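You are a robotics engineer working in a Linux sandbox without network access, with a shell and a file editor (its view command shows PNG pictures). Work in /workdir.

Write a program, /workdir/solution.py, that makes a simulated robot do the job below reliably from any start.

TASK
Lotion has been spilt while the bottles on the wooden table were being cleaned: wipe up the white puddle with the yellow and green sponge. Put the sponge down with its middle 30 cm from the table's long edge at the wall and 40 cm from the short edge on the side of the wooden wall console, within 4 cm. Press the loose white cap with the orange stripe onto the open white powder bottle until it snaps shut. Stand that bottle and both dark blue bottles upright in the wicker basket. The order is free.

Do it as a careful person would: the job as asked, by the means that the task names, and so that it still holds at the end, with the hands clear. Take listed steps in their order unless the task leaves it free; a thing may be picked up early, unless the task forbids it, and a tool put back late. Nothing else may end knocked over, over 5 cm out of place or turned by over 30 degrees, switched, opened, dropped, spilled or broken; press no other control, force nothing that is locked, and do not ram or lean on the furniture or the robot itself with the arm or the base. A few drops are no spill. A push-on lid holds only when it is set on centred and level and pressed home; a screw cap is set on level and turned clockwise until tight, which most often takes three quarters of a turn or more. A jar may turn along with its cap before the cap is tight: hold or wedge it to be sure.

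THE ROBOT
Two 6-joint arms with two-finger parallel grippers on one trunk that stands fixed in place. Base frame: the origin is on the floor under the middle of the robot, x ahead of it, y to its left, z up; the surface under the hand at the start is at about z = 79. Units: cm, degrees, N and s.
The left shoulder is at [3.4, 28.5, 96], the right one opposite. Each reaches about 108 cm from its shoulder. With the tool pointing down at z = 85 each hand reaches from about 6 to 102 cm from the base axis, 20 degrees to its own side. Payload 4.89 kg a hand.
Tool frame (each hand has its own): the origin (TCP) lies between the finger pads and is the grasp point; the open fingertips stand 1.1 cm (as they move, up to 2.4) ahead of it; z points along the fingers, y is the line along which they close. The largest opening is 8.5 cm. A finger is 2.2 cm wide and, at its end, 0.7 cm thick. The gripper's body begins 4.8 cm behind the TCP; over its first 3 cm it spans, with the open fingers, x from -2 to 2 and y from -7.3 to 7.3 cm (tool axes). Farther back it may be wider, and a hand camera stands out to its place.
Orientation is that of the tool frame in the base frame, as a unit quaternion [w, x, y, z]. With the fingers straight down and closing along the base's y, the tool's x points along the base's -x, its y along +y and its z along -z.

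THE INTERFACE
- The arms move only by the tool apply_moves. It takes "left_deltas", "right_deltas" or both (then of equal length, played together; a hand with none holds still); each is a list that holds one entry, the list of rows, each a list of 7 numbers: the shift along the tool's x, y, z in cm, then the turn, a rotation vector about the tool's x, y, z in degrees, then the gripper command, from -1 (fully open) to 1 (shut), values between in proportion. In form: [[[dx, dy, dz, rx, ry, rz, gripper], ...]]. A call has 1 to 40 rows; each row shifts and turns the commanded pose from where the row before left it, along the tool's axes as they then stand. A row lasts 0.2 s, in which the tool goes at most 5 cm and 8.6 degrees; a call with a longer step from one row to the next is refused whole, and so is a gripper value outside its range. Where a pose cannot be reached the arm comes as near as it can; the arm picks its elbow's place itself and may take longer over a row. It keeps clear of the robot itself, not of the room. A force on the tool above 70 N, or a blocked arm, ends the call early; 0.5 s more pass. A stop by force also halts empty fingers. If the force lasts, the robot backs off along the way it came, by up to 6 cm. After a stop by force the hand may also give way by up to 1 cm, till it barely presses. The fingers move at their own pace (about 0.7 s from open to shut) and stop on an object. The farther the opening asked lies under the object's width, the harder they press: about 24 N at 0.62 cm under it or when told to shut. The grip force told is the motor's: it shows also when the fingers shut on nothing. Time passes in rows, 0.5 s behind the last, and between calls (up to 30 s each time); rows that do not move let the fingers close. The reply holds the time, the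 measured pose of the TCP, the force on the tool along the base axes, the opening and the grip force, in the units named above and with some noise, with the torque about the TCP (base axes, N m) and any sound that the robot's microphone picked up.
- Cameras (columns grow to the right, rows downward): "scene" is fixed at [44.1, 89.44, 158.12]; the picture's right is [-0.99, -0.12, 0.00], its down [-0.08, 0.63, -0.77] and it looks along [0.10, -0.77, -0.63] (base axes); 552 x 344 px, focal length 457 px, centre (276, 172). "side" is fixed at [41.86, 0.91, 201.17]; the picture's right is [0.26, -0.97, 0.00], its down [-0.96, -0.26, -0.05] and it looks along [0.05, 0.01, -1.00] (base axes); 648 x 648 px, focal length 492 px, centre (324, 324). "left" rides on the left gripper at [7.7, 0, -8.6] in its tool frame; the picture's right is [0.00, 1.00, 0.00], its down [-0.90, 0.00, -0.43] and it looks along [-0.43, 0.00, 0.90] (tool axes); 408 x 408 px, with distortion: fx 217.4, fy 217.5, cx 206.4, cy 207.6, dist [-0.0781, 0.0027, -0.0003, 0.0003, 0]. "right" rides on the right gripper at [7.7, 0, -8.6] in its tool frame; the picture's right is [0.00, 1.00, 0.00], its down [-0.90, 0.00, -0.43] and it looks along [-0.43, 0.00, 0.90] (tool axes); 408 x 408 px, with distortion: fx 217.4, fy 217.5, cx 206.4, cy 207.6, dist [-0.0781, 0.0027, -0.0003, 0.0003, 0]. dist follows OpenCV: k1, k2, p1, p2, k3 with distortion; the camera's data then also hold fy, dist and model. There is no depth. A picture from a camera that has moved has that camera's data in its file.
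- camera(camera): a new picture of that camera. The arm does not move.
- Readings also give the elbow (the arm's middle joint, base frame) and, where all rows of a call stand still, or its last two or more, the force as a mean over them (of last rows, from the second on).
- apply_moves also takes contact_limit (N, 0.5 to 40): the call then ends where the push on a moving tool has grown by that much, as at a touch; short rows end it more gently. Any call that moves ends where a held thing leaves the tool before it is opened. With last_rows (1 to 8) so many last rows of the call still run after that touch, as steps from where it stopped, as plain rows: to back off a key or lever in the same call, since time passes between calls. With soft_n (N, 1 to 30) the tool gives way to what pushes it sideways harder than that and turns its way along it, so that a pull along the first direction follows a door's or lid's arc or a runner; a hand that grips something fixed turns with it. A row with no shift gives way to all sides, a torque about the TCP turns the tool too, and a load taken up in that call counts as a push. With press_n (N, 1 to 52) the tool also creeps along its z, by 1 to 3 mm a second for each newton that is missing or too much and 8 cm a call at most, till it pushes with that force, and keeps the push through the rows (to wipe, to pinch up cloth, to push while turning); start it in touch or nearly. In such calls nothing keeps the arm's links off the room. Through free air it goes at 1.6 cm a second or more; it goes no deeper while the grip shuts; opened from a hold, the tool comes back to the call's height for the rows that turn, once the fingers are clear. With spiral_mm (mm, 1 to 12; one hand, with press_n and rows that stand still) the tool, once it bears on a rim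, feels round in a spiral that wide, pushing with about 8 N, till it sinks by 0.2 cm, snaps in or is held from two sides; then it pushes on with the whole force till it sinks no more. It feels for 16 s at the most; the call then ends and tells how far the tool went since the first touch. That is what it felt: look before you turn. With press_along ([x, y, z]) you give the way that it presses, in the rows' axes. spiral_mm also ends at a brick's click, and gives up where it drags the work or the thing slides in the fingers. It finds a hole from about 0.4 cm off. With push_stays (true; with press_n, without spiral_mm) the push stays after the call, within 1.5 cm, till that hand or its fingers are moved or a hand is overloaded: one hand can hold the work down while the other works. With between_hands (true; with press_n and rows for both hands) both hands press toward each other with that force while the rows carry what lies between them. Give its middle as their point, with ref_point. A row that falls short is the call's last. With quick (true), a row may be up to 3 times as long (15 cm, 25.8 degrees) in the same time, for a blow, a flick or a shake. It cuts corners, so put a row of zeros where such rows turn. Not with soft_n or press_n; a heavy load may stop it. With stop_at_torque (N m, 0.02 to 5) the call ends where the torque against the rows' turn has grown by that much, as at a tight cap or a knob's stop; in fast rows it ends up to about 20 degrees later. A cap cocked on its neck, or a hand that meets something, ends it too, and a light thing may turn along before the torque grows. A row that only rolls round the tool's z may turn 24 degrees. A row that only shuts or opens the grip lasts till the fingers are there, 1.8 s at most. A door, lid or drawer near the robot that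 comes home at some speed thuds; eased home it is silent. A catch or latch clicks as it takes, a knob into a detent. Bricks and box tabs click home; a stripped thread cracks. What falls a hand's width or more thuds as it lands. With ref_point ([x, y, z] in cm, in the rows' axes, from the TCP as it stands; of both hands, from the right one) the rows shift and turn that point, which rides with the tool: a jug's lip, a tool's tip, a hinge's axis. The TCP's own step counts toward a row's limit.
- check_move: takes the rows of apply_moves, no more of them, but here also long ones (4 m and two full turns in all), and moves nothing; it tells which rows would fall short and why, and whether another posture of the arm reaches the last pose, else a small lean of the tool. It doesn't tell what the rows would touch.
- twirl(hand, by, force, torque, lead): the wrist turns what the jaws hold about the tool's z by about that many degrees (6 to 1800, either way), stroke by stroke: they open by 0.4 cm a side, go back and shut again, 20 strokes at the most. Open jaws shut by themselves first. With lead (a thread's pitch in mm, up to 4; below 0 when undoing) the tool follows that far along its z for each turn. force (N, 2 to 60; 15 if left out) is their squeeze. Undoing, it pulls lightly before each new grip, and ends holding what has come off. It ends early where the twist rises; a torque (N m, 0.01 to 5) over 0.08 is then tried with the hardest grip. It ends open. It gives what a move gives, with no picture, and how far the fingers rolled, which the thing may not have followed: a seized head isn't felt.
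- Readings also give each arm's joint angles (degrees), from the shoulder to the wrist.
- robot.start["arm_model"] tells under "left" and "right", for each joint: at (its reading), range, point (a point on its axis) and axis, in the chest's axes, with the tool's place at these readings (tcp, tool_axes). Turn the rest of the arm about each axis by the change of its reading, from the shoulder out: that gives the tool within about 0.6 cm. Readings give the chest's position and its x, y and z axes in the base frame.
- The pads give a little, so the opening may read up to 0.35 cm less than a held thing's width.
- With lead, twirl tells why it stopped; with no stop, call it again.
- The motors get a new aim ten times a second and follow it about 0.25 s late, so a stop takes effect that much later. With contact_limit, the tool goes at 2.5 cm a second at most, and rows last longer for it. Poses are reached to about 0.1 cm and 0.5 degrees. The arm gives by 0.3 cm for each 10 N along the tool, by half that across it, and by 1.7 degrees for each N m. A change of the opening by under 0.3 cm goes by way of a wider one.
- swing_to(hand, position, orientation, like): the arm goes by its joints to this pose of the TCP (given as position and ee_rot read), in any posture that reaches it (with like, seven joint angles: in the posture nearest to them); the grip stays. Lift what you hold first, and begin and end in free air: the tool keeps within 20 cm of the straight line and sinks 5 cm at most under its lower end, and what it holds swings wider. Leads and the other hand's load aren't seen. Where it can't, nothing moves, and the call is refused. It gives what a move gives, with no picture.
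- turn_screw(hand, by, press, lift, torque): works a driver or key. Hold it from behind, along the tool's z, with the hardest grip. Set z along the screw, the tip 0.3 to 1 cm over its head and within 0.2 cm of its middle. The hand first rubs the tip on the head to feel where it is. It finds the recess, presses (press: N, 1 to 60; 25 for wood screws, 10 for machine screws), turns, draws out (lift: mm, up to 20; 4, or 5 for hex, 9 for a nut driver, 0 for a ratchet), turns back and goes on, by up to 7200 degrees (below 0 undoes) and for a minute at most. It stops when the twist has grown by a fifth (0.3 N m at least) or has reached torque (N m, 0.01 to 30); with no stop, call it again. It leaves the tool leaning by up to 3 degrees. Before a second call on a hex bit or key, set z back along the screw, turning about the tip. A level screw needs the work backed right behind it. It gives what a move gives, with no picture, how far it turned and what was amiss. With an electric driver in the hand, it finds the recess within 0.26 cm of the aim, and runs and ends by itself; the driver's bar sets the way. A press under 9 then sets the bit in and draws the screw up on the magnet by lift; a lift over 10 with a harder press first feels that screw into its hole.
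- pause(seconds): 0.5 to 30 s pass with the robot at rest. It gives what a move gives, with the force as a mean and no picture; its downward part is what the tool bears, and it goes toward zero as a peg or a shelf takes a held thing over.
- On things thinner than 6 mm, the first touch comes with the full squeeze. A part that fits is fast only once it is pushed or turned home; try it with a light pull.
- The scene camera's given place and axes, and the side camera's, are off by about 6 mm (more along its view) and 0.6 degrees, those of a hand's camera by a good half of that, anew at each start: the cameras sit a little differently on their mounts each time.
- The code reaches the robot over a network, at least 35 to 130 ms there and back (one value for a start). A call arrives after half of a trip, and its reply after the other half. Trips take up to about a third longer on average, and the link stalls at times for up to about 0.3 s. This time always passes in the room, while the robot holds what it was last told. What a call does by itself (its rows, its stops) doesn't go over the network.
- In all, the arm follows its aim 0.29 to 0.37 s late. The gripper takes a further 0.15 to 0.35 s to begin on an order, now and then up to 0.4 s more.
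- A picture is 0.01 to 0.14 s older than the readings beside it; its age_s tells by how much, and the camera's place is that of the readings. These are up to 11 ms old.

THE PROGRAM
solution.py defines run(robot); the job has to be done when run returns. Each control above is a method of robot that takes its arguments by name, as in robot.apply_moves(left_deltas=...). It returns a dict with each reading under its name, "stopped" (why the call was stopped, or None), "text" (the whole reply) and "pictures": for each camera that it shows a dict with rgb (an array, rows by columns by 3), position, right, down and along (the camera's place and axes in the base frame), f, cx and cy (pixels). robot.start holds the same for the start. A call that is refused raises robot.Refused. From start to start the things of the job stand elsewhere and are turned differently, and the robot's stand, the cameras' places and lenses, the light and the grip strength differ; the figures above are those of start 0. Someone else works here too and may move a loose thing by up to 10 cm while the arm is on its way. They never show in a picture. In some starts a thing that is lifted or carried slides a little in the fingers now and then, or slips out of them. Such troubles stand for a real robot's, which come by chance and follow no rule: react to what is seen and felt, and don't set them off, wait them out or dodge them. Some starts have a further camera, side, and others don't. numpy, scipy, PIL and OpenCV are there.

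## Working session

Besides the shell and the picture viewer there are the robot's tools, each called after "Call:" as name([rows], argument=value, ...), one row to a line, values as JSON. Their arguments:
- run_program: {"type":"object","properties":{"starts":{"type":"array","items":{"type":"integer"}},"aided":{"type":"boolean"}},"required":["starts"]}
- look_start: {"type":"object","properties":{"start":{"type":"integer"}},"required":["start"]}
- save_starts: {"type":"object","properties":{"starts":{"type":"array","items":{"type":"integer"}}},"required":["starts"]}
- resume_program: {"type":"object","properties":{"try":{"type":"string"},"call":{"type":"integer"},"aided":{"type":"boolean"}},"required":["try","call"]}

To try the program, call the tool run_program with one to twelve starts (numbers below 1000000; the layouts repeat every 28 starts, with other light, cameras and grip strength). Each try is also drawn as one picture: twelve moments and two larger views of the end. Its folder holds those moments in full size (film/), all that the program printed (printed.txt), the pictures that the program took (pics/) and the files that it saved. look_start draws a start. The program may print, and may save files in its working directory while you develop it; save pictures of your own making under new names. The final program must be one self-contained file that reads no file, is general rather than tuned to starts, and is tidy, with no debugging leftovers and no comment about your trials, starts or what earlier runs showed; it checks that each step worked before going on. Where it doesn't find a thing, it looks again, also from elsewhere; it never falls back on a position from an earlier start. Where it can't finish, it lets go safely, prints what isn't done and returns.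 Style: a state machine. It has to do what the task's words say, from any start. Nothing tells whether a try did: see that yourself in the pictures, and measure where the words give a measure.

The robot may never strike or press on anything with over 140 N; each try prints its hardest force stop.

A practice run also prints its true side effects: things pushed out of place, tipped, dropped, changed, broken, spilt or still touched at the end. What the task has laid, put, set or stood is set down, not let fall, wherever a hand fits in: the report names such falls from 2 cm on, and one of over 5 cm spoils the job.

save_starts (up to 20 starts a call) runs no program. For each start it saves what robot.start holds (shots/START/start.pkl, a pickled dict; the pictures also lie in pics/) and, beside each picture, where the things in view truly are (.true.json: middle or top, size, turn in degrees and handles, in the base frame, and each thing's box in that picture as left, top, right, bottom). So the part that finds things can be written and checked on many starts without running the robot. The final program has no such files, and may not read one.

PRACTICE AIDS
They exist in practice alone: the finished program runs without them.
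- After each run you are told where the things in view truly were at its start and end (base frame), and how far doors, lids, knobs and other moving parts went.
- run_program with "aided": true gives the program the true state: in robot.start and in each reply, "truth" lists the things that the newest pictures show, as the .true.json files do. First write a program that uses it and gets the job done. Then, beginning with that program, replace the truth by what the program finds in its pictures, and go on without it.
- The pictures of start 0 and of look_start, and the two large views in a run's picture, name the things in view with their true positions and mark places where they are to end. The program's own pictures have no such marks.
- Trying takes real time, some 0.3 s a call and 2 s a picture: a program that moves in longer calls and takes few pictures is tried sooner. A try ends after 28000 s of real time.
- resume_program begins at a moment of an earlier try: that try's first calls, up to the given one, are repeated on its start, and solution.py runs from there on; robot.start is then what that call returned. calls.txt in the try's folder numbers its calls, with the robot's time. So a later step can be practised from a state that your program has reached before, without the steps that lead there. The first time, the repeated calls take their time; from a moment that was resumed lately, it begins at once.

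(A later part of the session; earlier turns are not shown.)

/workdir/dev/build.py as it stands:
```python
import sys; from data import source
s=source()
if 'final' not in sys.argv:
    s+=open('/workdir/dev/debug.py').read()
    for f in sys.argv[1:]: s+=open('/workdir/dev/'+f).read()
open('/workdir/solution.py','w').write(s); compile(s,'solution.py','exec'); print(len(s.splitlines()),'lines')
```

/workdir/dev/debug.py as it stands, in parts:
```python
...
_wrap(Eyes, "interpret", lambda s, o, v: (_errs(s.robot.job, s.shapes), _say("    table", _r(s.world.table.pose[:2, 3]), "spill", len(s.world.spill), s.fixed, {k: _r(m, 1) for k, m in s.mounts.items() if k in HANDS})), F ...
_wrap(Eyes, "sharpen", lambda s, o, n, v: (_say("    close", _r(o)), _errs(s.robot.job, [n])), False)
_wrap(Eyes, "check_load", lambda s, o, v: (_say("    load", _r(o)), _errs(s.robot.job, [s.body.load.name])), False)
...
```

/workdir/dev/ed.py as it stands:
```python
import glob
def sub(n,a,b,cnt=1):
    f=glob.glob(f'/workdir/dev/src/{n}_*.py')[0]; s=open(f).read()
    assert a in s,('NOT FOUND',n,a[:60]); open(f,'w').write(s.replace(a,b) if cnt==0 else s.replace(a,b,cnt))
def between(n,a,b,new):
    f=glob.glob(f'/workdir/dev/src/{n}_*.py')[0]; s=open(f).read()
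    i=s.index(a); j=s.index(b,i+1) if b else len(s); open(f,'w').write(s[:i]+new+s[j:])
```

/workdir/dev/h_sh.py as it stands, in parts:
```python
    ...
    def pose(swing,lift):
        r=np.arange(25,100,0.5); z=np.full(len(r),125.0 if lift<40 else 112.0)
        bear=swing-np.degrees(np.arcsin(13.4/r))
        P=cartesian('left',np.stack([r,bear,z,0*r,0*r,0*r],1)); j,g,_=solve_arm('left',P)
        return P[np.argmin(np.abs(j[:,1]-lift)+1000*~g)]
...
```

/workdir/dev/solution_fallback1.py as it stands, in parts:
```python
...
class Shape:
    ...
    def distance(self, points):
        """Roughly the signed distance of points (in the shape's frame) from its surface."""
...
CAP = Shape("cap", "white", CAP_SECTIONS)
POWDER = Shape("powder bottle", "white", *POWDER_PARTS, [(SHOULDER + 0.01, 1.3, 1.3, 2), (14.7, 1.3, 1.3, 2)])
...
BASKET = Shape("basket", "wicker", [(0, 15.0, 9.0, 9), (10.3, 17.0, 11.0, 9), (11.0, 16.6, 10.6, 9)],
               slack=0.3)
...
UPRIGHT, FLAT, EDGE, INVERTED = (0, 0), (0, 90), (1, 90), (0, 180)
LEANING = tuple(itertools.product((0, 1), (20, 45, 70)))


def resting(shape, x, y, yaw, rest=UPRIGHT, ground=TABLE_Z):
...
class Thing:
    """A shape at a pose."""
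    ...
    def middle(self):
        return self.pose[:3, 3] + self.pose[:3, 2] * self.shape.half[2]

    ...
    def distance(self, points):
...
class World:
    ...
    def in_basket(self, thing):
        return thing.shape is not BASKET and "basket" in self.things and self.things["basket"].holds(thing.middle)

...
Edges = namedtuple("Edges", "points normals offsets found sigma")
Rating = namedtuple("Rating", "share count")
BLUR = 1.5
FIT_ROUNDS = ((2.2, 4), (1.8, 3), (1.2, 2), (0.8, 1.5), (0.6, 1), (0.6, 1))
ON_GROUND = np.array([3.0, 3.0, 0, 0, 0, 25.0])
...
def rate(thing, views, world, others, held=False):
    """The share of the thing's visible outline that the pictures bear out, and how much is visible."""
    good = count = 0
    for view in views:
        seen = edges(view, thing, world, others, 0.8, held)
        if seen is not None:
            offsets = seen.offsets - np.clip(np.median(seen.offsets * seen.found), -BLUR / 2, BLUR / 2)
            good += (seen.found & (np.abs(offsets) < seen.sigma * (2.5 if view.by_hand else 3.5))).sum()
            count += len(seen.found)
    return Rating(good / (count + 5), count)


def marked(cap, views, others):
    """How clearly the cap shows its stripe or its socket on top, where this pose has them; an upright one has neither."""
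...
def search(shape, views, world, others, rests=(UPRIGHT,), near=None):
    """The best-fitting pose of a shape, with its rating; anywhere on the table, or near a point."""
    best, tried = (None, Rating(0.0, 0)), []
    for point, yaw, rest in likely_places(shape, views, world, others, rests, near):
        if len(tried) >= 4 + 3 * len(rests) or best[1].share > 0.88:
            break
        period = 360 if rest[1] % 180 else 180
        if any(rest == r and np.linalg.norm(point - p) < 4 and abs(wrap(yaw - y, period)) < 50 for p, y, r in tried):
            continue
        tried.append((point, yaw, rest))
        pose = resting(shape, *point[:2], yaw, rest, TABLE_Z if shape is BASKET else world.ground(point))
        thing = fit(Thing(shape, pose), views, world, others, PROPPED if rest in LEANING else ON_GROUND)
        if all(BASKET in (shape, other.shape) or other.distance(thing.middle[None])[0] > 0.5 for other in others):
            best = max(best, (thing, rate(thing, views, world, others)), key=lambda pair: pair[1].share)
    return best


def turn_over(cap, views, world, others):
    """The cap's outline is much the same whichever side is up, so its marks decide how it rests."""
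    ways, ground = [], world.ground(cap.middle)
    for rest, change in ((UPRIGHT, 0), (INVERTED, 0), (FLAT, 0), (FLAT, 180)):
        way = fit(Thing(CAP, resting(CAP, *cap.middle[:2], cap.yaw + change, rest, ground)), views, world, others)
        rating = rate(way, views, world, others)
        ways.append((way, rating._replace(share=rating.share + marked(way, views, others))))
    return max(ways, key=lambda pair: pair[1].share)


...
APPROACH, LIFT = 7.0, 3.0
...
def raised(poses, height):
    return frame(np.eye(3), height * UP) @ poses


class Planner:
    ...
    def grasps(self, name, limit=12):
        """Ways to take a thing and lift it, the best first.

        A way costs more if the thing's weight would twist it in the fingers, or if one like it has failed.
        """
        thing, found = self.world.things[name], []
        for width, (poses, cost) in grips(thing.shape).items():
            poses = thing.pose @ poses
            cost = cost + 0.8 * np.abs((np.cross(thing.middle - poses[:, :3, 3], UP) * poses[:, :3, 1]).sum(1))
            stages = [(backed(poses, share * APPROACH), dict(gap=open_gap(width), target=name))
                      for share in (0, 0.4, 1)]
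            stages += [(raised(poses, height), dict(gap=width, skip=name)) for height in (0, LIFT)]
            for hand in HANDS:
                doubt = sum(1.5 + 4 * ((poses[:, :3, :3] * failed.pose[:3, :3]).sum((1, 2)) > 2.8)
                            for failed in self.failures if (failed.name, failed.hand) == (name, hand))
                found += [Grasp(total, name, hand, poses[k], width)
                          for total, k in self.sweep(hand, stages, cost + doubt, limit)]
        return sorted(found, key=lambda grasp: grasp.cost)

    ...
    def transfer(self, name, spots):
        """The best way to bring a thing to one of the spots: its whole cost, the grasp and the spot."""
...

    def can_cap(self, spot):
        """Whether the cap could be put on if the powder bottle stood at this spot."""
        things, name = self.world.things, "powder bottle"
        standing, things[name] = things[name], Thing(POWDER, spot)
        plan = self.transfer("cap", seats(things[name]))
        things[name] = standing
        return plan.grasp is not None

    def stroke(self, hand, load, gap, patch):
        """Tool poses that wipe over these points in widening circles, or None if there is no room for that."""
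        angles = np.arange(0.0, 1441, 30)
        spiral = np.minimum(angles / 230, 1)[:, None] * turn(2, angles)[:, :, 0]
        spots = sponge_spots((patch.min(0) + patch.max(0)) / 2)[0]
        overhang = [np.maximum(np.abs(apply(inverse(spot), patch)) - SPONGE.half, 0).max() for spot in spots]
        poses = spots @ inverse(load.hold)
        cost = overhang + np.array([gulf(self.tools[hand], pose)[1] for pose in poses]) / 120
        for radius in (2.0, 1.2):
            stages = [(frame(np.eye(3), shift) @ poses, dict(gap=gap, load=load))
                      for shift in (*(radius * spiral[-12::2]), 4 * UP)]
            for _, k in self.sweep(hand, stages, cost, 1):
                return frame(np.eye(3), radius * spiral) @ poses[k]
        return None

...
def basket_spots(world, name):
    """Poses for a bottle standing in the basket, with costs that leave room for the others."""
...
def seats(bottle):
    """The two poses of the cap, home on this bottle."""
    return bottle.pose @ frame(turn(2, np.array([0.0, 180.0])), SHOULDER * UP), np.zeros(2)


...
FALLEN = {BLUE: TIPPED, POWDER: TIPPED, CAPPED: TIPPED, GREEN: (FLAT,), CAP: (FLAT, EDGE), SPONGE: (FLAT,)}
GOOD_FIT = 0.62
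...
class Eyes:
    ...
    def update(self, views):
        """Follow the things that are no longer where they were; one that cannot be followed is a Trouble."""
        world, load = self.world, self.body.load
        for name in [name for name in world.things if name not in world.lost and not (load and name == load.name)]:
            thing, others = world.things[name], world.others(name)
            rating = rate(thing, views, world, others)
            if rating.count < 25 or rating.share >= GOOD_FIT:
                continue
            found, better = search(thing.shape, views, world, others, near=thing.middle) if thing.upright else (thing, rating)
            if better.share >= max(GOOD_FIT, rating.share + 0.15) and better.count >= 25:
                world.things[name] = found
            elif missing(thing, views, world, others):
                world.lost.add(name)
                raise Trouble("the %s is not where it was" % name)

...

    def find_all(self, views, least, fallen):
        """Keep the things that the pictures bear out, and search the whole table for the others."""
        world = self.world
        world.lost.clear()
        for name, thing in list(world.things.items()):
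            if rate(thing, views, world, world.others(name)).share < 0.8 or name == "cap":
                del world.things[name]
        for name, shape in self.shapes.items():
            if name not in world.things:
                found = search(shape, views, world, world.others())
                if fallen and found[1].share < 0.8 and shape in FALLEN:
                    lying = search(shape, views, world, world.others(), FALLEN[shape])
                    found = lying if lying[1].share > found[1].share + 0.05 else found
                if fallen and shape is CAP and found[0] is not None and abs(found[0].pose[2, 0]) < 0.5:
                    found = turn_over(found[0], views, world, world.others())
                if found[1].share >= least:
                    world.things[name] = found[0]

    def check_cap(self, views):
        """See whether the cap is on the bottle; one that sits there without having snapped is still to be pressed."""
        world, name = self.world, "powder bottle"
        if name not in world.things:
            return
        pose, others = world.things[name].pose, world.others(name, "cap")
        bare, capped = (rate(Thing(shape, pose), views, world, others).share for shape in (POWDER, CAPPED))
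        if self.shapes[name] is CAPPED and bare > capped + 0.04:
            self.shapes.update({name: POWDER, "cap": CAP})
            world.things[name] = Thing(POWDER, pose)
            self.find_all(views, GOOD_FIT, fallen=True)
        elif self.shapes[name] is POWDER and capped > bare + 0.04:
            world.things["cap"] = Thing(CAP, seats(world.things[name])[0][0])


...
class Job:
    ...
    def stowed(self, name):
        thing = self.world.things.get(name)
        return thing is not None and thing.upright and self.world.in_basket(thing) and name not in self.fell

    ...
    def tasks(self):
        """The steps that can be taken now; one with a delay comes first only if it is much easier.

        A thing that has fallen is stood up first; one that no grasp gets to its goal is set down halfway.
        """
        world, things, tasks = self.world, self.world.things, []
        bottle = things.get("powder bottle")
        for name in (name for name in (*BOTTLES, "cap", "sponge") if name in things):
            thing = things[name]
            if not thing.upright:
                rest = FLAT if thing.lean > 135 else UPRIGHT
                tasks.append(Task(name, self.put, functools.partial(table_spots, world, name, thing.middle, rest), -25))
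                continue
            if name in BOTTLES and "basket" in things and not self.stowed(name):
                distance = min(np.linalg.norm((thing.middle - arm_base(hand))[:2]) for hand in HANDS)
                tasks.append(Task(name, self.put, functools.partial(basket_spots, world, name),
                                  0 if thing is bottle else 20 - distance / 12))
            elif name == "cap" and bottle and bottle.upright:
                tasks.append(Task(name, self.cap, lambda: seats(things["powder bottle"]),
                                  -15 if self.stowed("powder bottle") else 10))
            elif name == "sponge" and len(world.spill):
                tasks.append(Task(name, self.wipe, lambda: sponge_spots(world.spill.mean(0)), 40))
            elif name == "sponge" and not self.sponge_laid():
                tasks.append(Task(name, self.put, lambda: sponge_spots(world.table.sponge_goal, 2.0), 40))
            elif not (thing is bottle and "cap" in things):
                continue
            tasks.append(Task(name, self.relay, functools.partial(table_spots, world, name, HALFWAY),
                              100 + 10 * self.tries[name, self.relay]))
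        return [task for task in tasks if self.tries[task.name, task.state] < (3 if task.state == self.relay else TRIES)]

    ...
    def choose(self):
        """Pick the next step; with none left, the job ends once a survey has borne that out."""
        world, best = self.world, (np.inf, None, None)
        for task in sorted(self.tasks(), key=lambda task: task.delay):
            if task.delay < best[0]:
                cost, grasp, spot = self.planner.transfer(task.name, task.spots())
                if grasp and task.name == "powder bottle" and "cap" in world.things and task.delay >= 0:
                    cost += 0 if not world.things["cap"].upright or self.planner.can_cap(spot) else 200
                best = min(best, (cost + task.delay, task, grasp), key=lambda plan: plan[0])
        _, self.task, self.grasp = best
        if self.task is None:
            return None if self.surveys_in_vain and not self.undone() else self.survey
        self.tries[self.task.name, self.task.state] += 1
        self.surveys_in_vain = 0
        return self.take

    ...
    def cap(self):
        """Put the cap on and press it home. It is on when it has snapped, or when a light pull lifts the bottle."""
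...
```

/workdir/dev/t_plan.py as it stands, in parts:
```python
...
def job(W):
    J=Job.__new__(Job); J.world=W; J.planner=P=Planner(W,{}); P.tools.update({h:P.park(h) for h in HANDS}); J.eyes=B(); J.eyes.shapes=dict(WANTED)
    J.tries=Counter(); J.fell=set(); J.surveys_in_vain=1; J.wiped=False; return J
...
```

View /workdir/dev/m1.png

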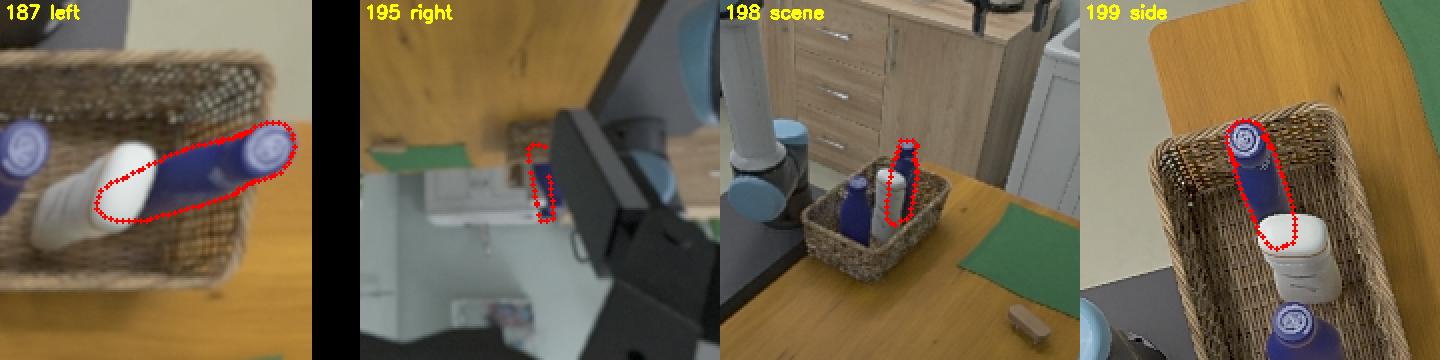

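```bash
cd /workdir/dev; cp -r src src_v3; cat > e1.py <<'E'
from ed import *
between(75,"    def find_all(","    def check_cap",'''    def find_all(self, views, least, fallen):
        """Keep the things that the pictures bear out well, and search the whole table for the others."""
        world = self.world
        world.lost.clear()
        for name, thing in list(world.things.items()):
            if rate(thing, views, world, world.others(name)).share < GOOD_FIT or name == "cap":
                del world.things[name]
        for name, shape in self.shapes.items():
            others, thing = world.others(name), world.things.pop(name, None)
            best = Find(thing, rate(thing, views, world, others).share if thing else 0.0, 0)
            searches = [((UPRIGHT,), 0.0)] + [(FALLEN[shape], 0.05 if shape is CAP else 0.12)] * (fallen and shape in FALLEN)
            for rests, margin in searches:
                if best.share < 0.8:
                    found = search(shape, views, world, others, rests)
                    best = found if found.share > best.share + margin else best
            if fallen and shape is CAP and best.thing and abs(best.thing.pose[2, 0]) < 0.5:
                best = turn_over(best.thing, views, world, others)
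            if best.share >= least:
                world.things[name] = best.thing

''')
sub(50,'Rating = namedtuple("Rating", "share count")','Rating = namedtuple("Rating", "thing share count")')
sub(50,'''    """The share of the thing's visible outline that the pictures bear out, and how much is visible."""''','''    """The thing with the share of its visible outline that the pictures bear out, and how much is visible."""''')
sub(50,"return Rating(good / (count + 5), count)","return Rating(thing, good / (count + 5), count)")
sub(50,'''    """The best-fitting pose of a shape, with its rating; anywhere on the table, or near a point."""
    best, tried = (None, Rating(0.0, 0)), []''','''    """The rating of the best-fitting pose of a shape; anywhere on the table, or near a point."""
    best, tried = NOT_FOUND, []''')
sub(50,"best[1].share > 0.88","best.share > 0.88")
sub(50,'''        if all(BASKET in (shape, other.shape) or other.distance(thing.middle[None])[0] > 0.5 for other in others):
            best = max(best, (thing, rate(thing, views, world, others)), key=lambda pair: pair[1].share)
''','''        apart = all(BASKET in (shape, other.shape) or other.distance(thing.middle[None])[0] > 0.5 for other in others)
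        if apart and (rest not in LEANING or thing.lean > TIPPING):
            best = max(best, rate(thing, views, world, others), key=lambda rating: rating.share)
''')
sub(50,'''        ways.append((way, rating._replace(share=rating.share + marked(way, views, others))))
    return max(ways, key=lambda pair: pair[1].share)''','''        ways.append(rating._replace(share=rating.share + marked(way, views, others)))
    return max(ways, key=lambda rating: rating.share)''')
sub(50,"BLUR = 1.5\n","NOT_FOUND = Rating(None, 0.0, 0)\nBLUR = 1.5\n")
sub(20,"LEANING = tuple(itertools.product((0, 1), (20, 45, 70)))\n","LEANING = tuple(itertools.product((0, 1), (20, 45, 70)))\nTIPPING = 14.0  # a bottle that leans less than this falls back on its foot\n")
sub(75,'''            best = Find(thing, rate(thing, views, world, others).share if thing else 0.0, 0)
            searches = [((UPRIGHT,), 0.0)] + [(FALLEN[shape], 0.05 if shape is CAP else 0.12)] * (fallen and shape in FALLEN)
            for rests, margin in searches:
                if best.share < 0.8:
                    found = search(shape, views, world, others, rests)
                    best = found if found.share > best.share + margin else best
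''','''            best = rate(thing, views, world, others) if thing else NOT_FOUND
            if best.share < 0.8:
                found = search(shape, views, world, others)
                best = found if found.share > best.share else best
            if best.share < 0.8 and fallen and shape in FALLEN:
                found = search(shape, views, world, others, FALLEN[shape])
                best = found if found.share > best.share + (0.05 if shape is CAP else 0.12) else best
''')
sub(75,'''            found, better = search(thing.shape, views, world, others, near=thing.middle) if thing.upright else (thing, rating)
            if better.share >= max(GOOD_FIT, rating.share + 0.15) and better.count >= 25:
                world.things[name] = found
''','''            found = search(thing.shape, views, world, others, near=thing.middle) if thing.upright else NOT_FOUND
            if found.share >= max(GOOD_FIT, rating.share + 0.15) and found.count >= 25:
                world.things[name] = found.thing
''')
# capping look-ahead by cost
between(60,"    def can_cap(","    def stroke(",'''    def capping_cost(self, spot):
        """What it would cost to put the cap on if the powder bottle stood at this spot."""
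        things, name = self.world.things, "powder bottle"
        standing, things[name] = things[name], Thing(POWDER, spot)
        plan = self.transfer("cap", seats(things[name]))
        things[name] = standing
        return plan.cost

''')
sub(80,'''                if grasp and task.name == "powder bottle" and "cap" in world.things and task.delay >= 0:
                    cost += 0 if not world.things["cap"].upright or self.planner.can_cap(spot) else 200
''','''                if grasp and task.name == "powder bottle" and task.delay >= 0 and cap and cap.upright:
                    cost += min(self.planner.capping_cost(spot), 200)
''')
sub(80,'''        world, best = self.world, (np.inf, None, None)
''','''        cap, best = self.world.things.get("cap"), (np.inf, None, None)
''')
sub(60,'''            stages += [(raised(poses, height), dict(gap=width, skip=name)) for height in (0, LIFT)]
''','''            stages += [(raised(poses, height), dict(gap=width, skip=name)) for height in heights]
''')
sub(60,'''        thing, found = self.world.things[name], []
''','''        thing, found = self.world.things[name], []
        heights = (0, LIFT, 8, BASKET.height + 2) if self.world.in_basket(thing) else (0, LIFT)
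''')
E
python e1.py; sed -i 's/_say("    close", _r(o))/_say("    close", _r(o[1:]))/' debug.py
cat > t_capcost.py <<'E'
from t_plan import *
for s in range(28):
    W=world(s); J=job(W); P=J.planner
    a=P.transfer("powder bottle",basket_spots(W,"powder bottle")); c=P.transfer("cap",seats(W.things["powder bottle"]))
    print(s,'put %.1f'%a.cost,'cap there %.1f'%(P.capping_cost(a.spot) if a.grasp else np.inf),'cap on table %.1f'%c.cost,flush=True)
E
python t_capcost.py
```

```text
0 put 0.3 cap there 0.2 cap on table 3.2
1 put 2.6 cap there 0.2 cap on table 3.9
2 put 0.3 cap there 0.3 cap on table 0.3
3 put 1.0 cap there 0.3 cap on table 2.4
4 put 1.0 cap there 6.2 cap on table 15.8
5 put 3.2 cap there 0.2 cap on table 18.1
6 put 4.3 cap there 0.2 cap on table 8.0
7 put 0.2 cap there 0.2 cap on table 0.2
8 put 0.3 cap there 0.2 cap on table 0.3
9 put 5.3 cap there 0.2 cap on table inf
10 put 0.1 cap there 0.2 cap on table 3.3
11 put 0.2 cap there 0.2 cap on table 2.7
12 put 0.1 cap there 2.4 cap on table 2.9
13 put 0.2 cap there 0.1 cap on table 0.3
14 put 1.0 cap there 0.3 cap on table 0.9
15 put 0.7 cap there 2.7 cap on table 4.3
16 put 0.1 cap there 0.2 cap on table 0.2
17 put 0.1 cap there 0.2 cap on table 1.6
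18 put 0.1 cap there 7.0 cap on table 6.9
19 put 1.1 cap there 4.3 cap on table 10.7
20 put 1.3 cap there 0.2 cap on table 3.7
21 put 0.1 cap there 4.4 cap on table 4.4
22 put 0.1 cap there 2.5 cap on table 2.5
23 put 2.0 cap there inf cap on table 0.4
24 put 0.3 cap there 0.2 cap on table 0.3
25 put 2.8 cap there 0.2 cap on table 13.3
26 put inf cap there inf cap on table 2.8
27 put 0.7 cap there 0.2 cap on table 0.8
```

```bash
cd /workdir/dev; python - <<'E'
from ed import *
sub(80,'-15 if self.stowed("powder bottle") else 10))','-15 if self.stowed("powder bottle") else 5))')
E
(python t_plan.py $(seq 0 13) > p1.txt &  python t_plan.py $(seq 14 27) > p2.txt; wait); cat p1.txt p2.txt; python build.py
```

```text
0  po l c0.3+0.1 t15 w4; ca l c0.1+0.0 t-0 w4; bl l c0.9+0.3 t30 w4; ot l c1.0+0.4 t30 w4; sp r c0.9+0.0 t-0 w6;  5
1  po l c2.5+0.1 t15 w4; ca l c0.1+0.1 t-0 w4; ot r c0.2+0.7 t15 w4; bl r c1.2+0.8 t45 w4; sp r c0.5+0.0 t-0 w6;  6
2  po l c0.2+0.2 t-0 w4; ca l c0.2+0.1 t-0 w4; bl l c0.1+0.5 t-0 w4; ot r c0.1+0.6 t15 w4; sp r c0.3+0.0 t-0 w6;  5
3  po l c0.1+0.9 t15 w4; ca l c0.1+0.1 t-0 w4; bl l c0.6+0.5 t15 w4; ot r c0.8+2.5 t30 w4; sp r c0.2+0.0 t-0 w6;  4
4  po r c0.5+0.5 t30 w4; ca l c6.1+0.2 t15 w4; bl l c1.5+0.4 t55 w4; ot r c0.1+0.8 t15 w4; sp r c0.2+0.0 t-0 w6;  4
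5  po l c3.0+0.2 t30 w7; ca l c0.1+0.0 t-0 w4; ot r c0.1+0.7 t15 w4; bl l c0.0+0.3 t-0 w4; sp r c0.0+0.0 t-0 w6;  3
6  po r c3.2+1.1 t30 w7; ca l c0.1+0.1 t-0 w4; ot l c0.2+0.5 t15 w4; bl l c0.9+0.4 t15 w4; sp r c0.0+0.0 t-0 w6;  4
7  po l c0.1+0.1 t-0 w4; ca l c0.1+0.1 t-0 w4; bl l c0.3+0.4 t15 w4; ot r c0.8+0.7 t30 w4; sp r c0.2+0.0 t-0 w6;  3
8  po l c0.2+0.1 t-0 w4; ca l c0.1+0.1 t-0 w4; bl l c0.2+0.5 t15 w4; ot r c0.1+1.3 t15 w4; sp r c0.1+0.0 t-0 w6;  5
9  po r c4.8+0.6 t-40 w4; ca l c0.1+0.0 t-0 w4; bl r c0.1+0.6 t15 w4; ot r c0.1+1.5 t-0 w4; sp r c0.3+0.0 t-0 w6;  4
10  po l c0.1+0.0 t-0 w4; ca l c0.1+0.0 t-0 w4; bl l c0.7+0.3 t15 w4; ot r c0.1+1.0 t-0 w4; sp r c0.9+0.0 t-0 w6;  4
11  po l c0.2+0.0 t15 w4; ca l c0.1+0.0 t-0 w4; ot r c0.1+0.5 t15 w4; bl l c0.0+0.3 t-0 w4; sp r c0.8+0.0 t-0 w6;  3
12  po r c0.1+0.1 t15 w4; ca l c2.4+0.1 t15 w4; ot r c0.8+0.5 t30 w4; bl l c0.1+0.3 t-0 w4; sp r c0.9+0.2 t-0 w6;  3
13  po l c0.1+0.1 t-0 w4; ca l c0.1+0.0 t-0 w4; bl l c1.2+0.5 t30 w4; ot l c1.4+0.7 t30 w4; sp r c0.0+0.0 t-0 w6;  7
14  po l c1.0+0.0 t30 w4; ca l c0.3+0.0 t-0 w4; bl l c0.3+0.3 t30 w4; ot r c0.2+0.3 t-0 w4; sp r c0.6+0.0 t-0 w6;  3
15  po l c0.5+0.1 t15 w4; ca l c2.6+0.1 t-0 w4; bl l c0.1+0.4 t15 w4; ot r c0.8+2.8 t30 w4; sp r c0.0+0.0 t-0 w6;  4
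16  po l c0.0+0.1 t-0 w4; ca l c0.1+0.1 t-0 w4; bl l c1.2+0.5 t45 w4; ot l c1.1+0.3 t30 w4; sp r c0.1+0.0 t-0 w6;  5
17  po l c0.1+0.0 t-0 w4; ca l c0.1+0.0 t-0 w4; ot r c0.8+0.6 t45 w4; bl l c0.9+0.8 t30 w4; sp r c0.0+0.0 t-0 w6;  5
18  po l c0.1+0.0 t-0 w4; ca l c6.9+0.1 t15 w7; bl l c0.1+0.3 t15 w4; ot l c0.4+0.3 t15 w4; sp r c0.1+0.0 t-0 w6;  4
19  po l c0.9+0.2 t30 w4; ca l c4.1+0.2 t15 w4; ot l c0.1+0.5 t15 w4; bl r c1.4+1.7 t45 w4; sp r c0.4+0.0 t-0 w6;  4
20  po r c0.3+1.0 t30 w4; ca l c0.1+0.0 t-0 w4; bl l c0.8+0.4 t30 w4; ot r c0.7+1.5 t15 w4; sp r c0.2+0.0 t-0 w6;  5
21  po l c0.0+0.1 t-0 w4; ca l c4.4+0.0 t-0 w4; bl l c0.2+0.4 t15 w4; ot l c0.6+0.5 t30 w4; sp r c0.0+0.0 t-0 w6;  4
22  po l c0.0+0.1 t-0 w4; ca l c2.5+0.1 t-0 w4; bl l c0.1+0.4 t-0 w4; ot r c0.6+1.5 t15 w4; sp r c0.2+0.0 t-0 w6;  4
23  ca l c0.4+0.0 t-0 w4; po l c0.7+1.3 t45 w4; ot l c0.7+0.6 t15 w4; bl r c1.1+12.5 t45 w4; sp r c0.1+0.0 t-0 w6;  14
24  po r c0.0+0.3 t-0 w4; ca l c0.1+0.1 t-0 w4; bl r c0.0+0.3 t-0 w4; ot r c0.0+0.9 t-0 w4; sp r c0.2+0.0 t-0 w6;  4
25  po l c2.4+0.3 t30 w4; ca l c0.1+0.1 t-0 w4; bl l c0.8+0.3 t30 w4; ot r c0.1+1.2 t15 w4; sp r c1.0+0.0 t-0 w6;  5
26  ca l c2.5+0.2 t15 w4; ot l c1.3+0.1 t45 w4; bl l c0.6+0.3 t-0 w4; po l c8.0+1.2 t-40 w7; sp r c0.1+0.0 t-0 w6;  4
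27  po r c0.1+0.6 t15 w4; ca l c0.1+0.1 t-0 w4; bl l c0.7+0.5 t45 w4; ot r c0.1+0.8 t-0 w4; sp r c0.3+0.0 t-0 w6;  3
1911 lines
```

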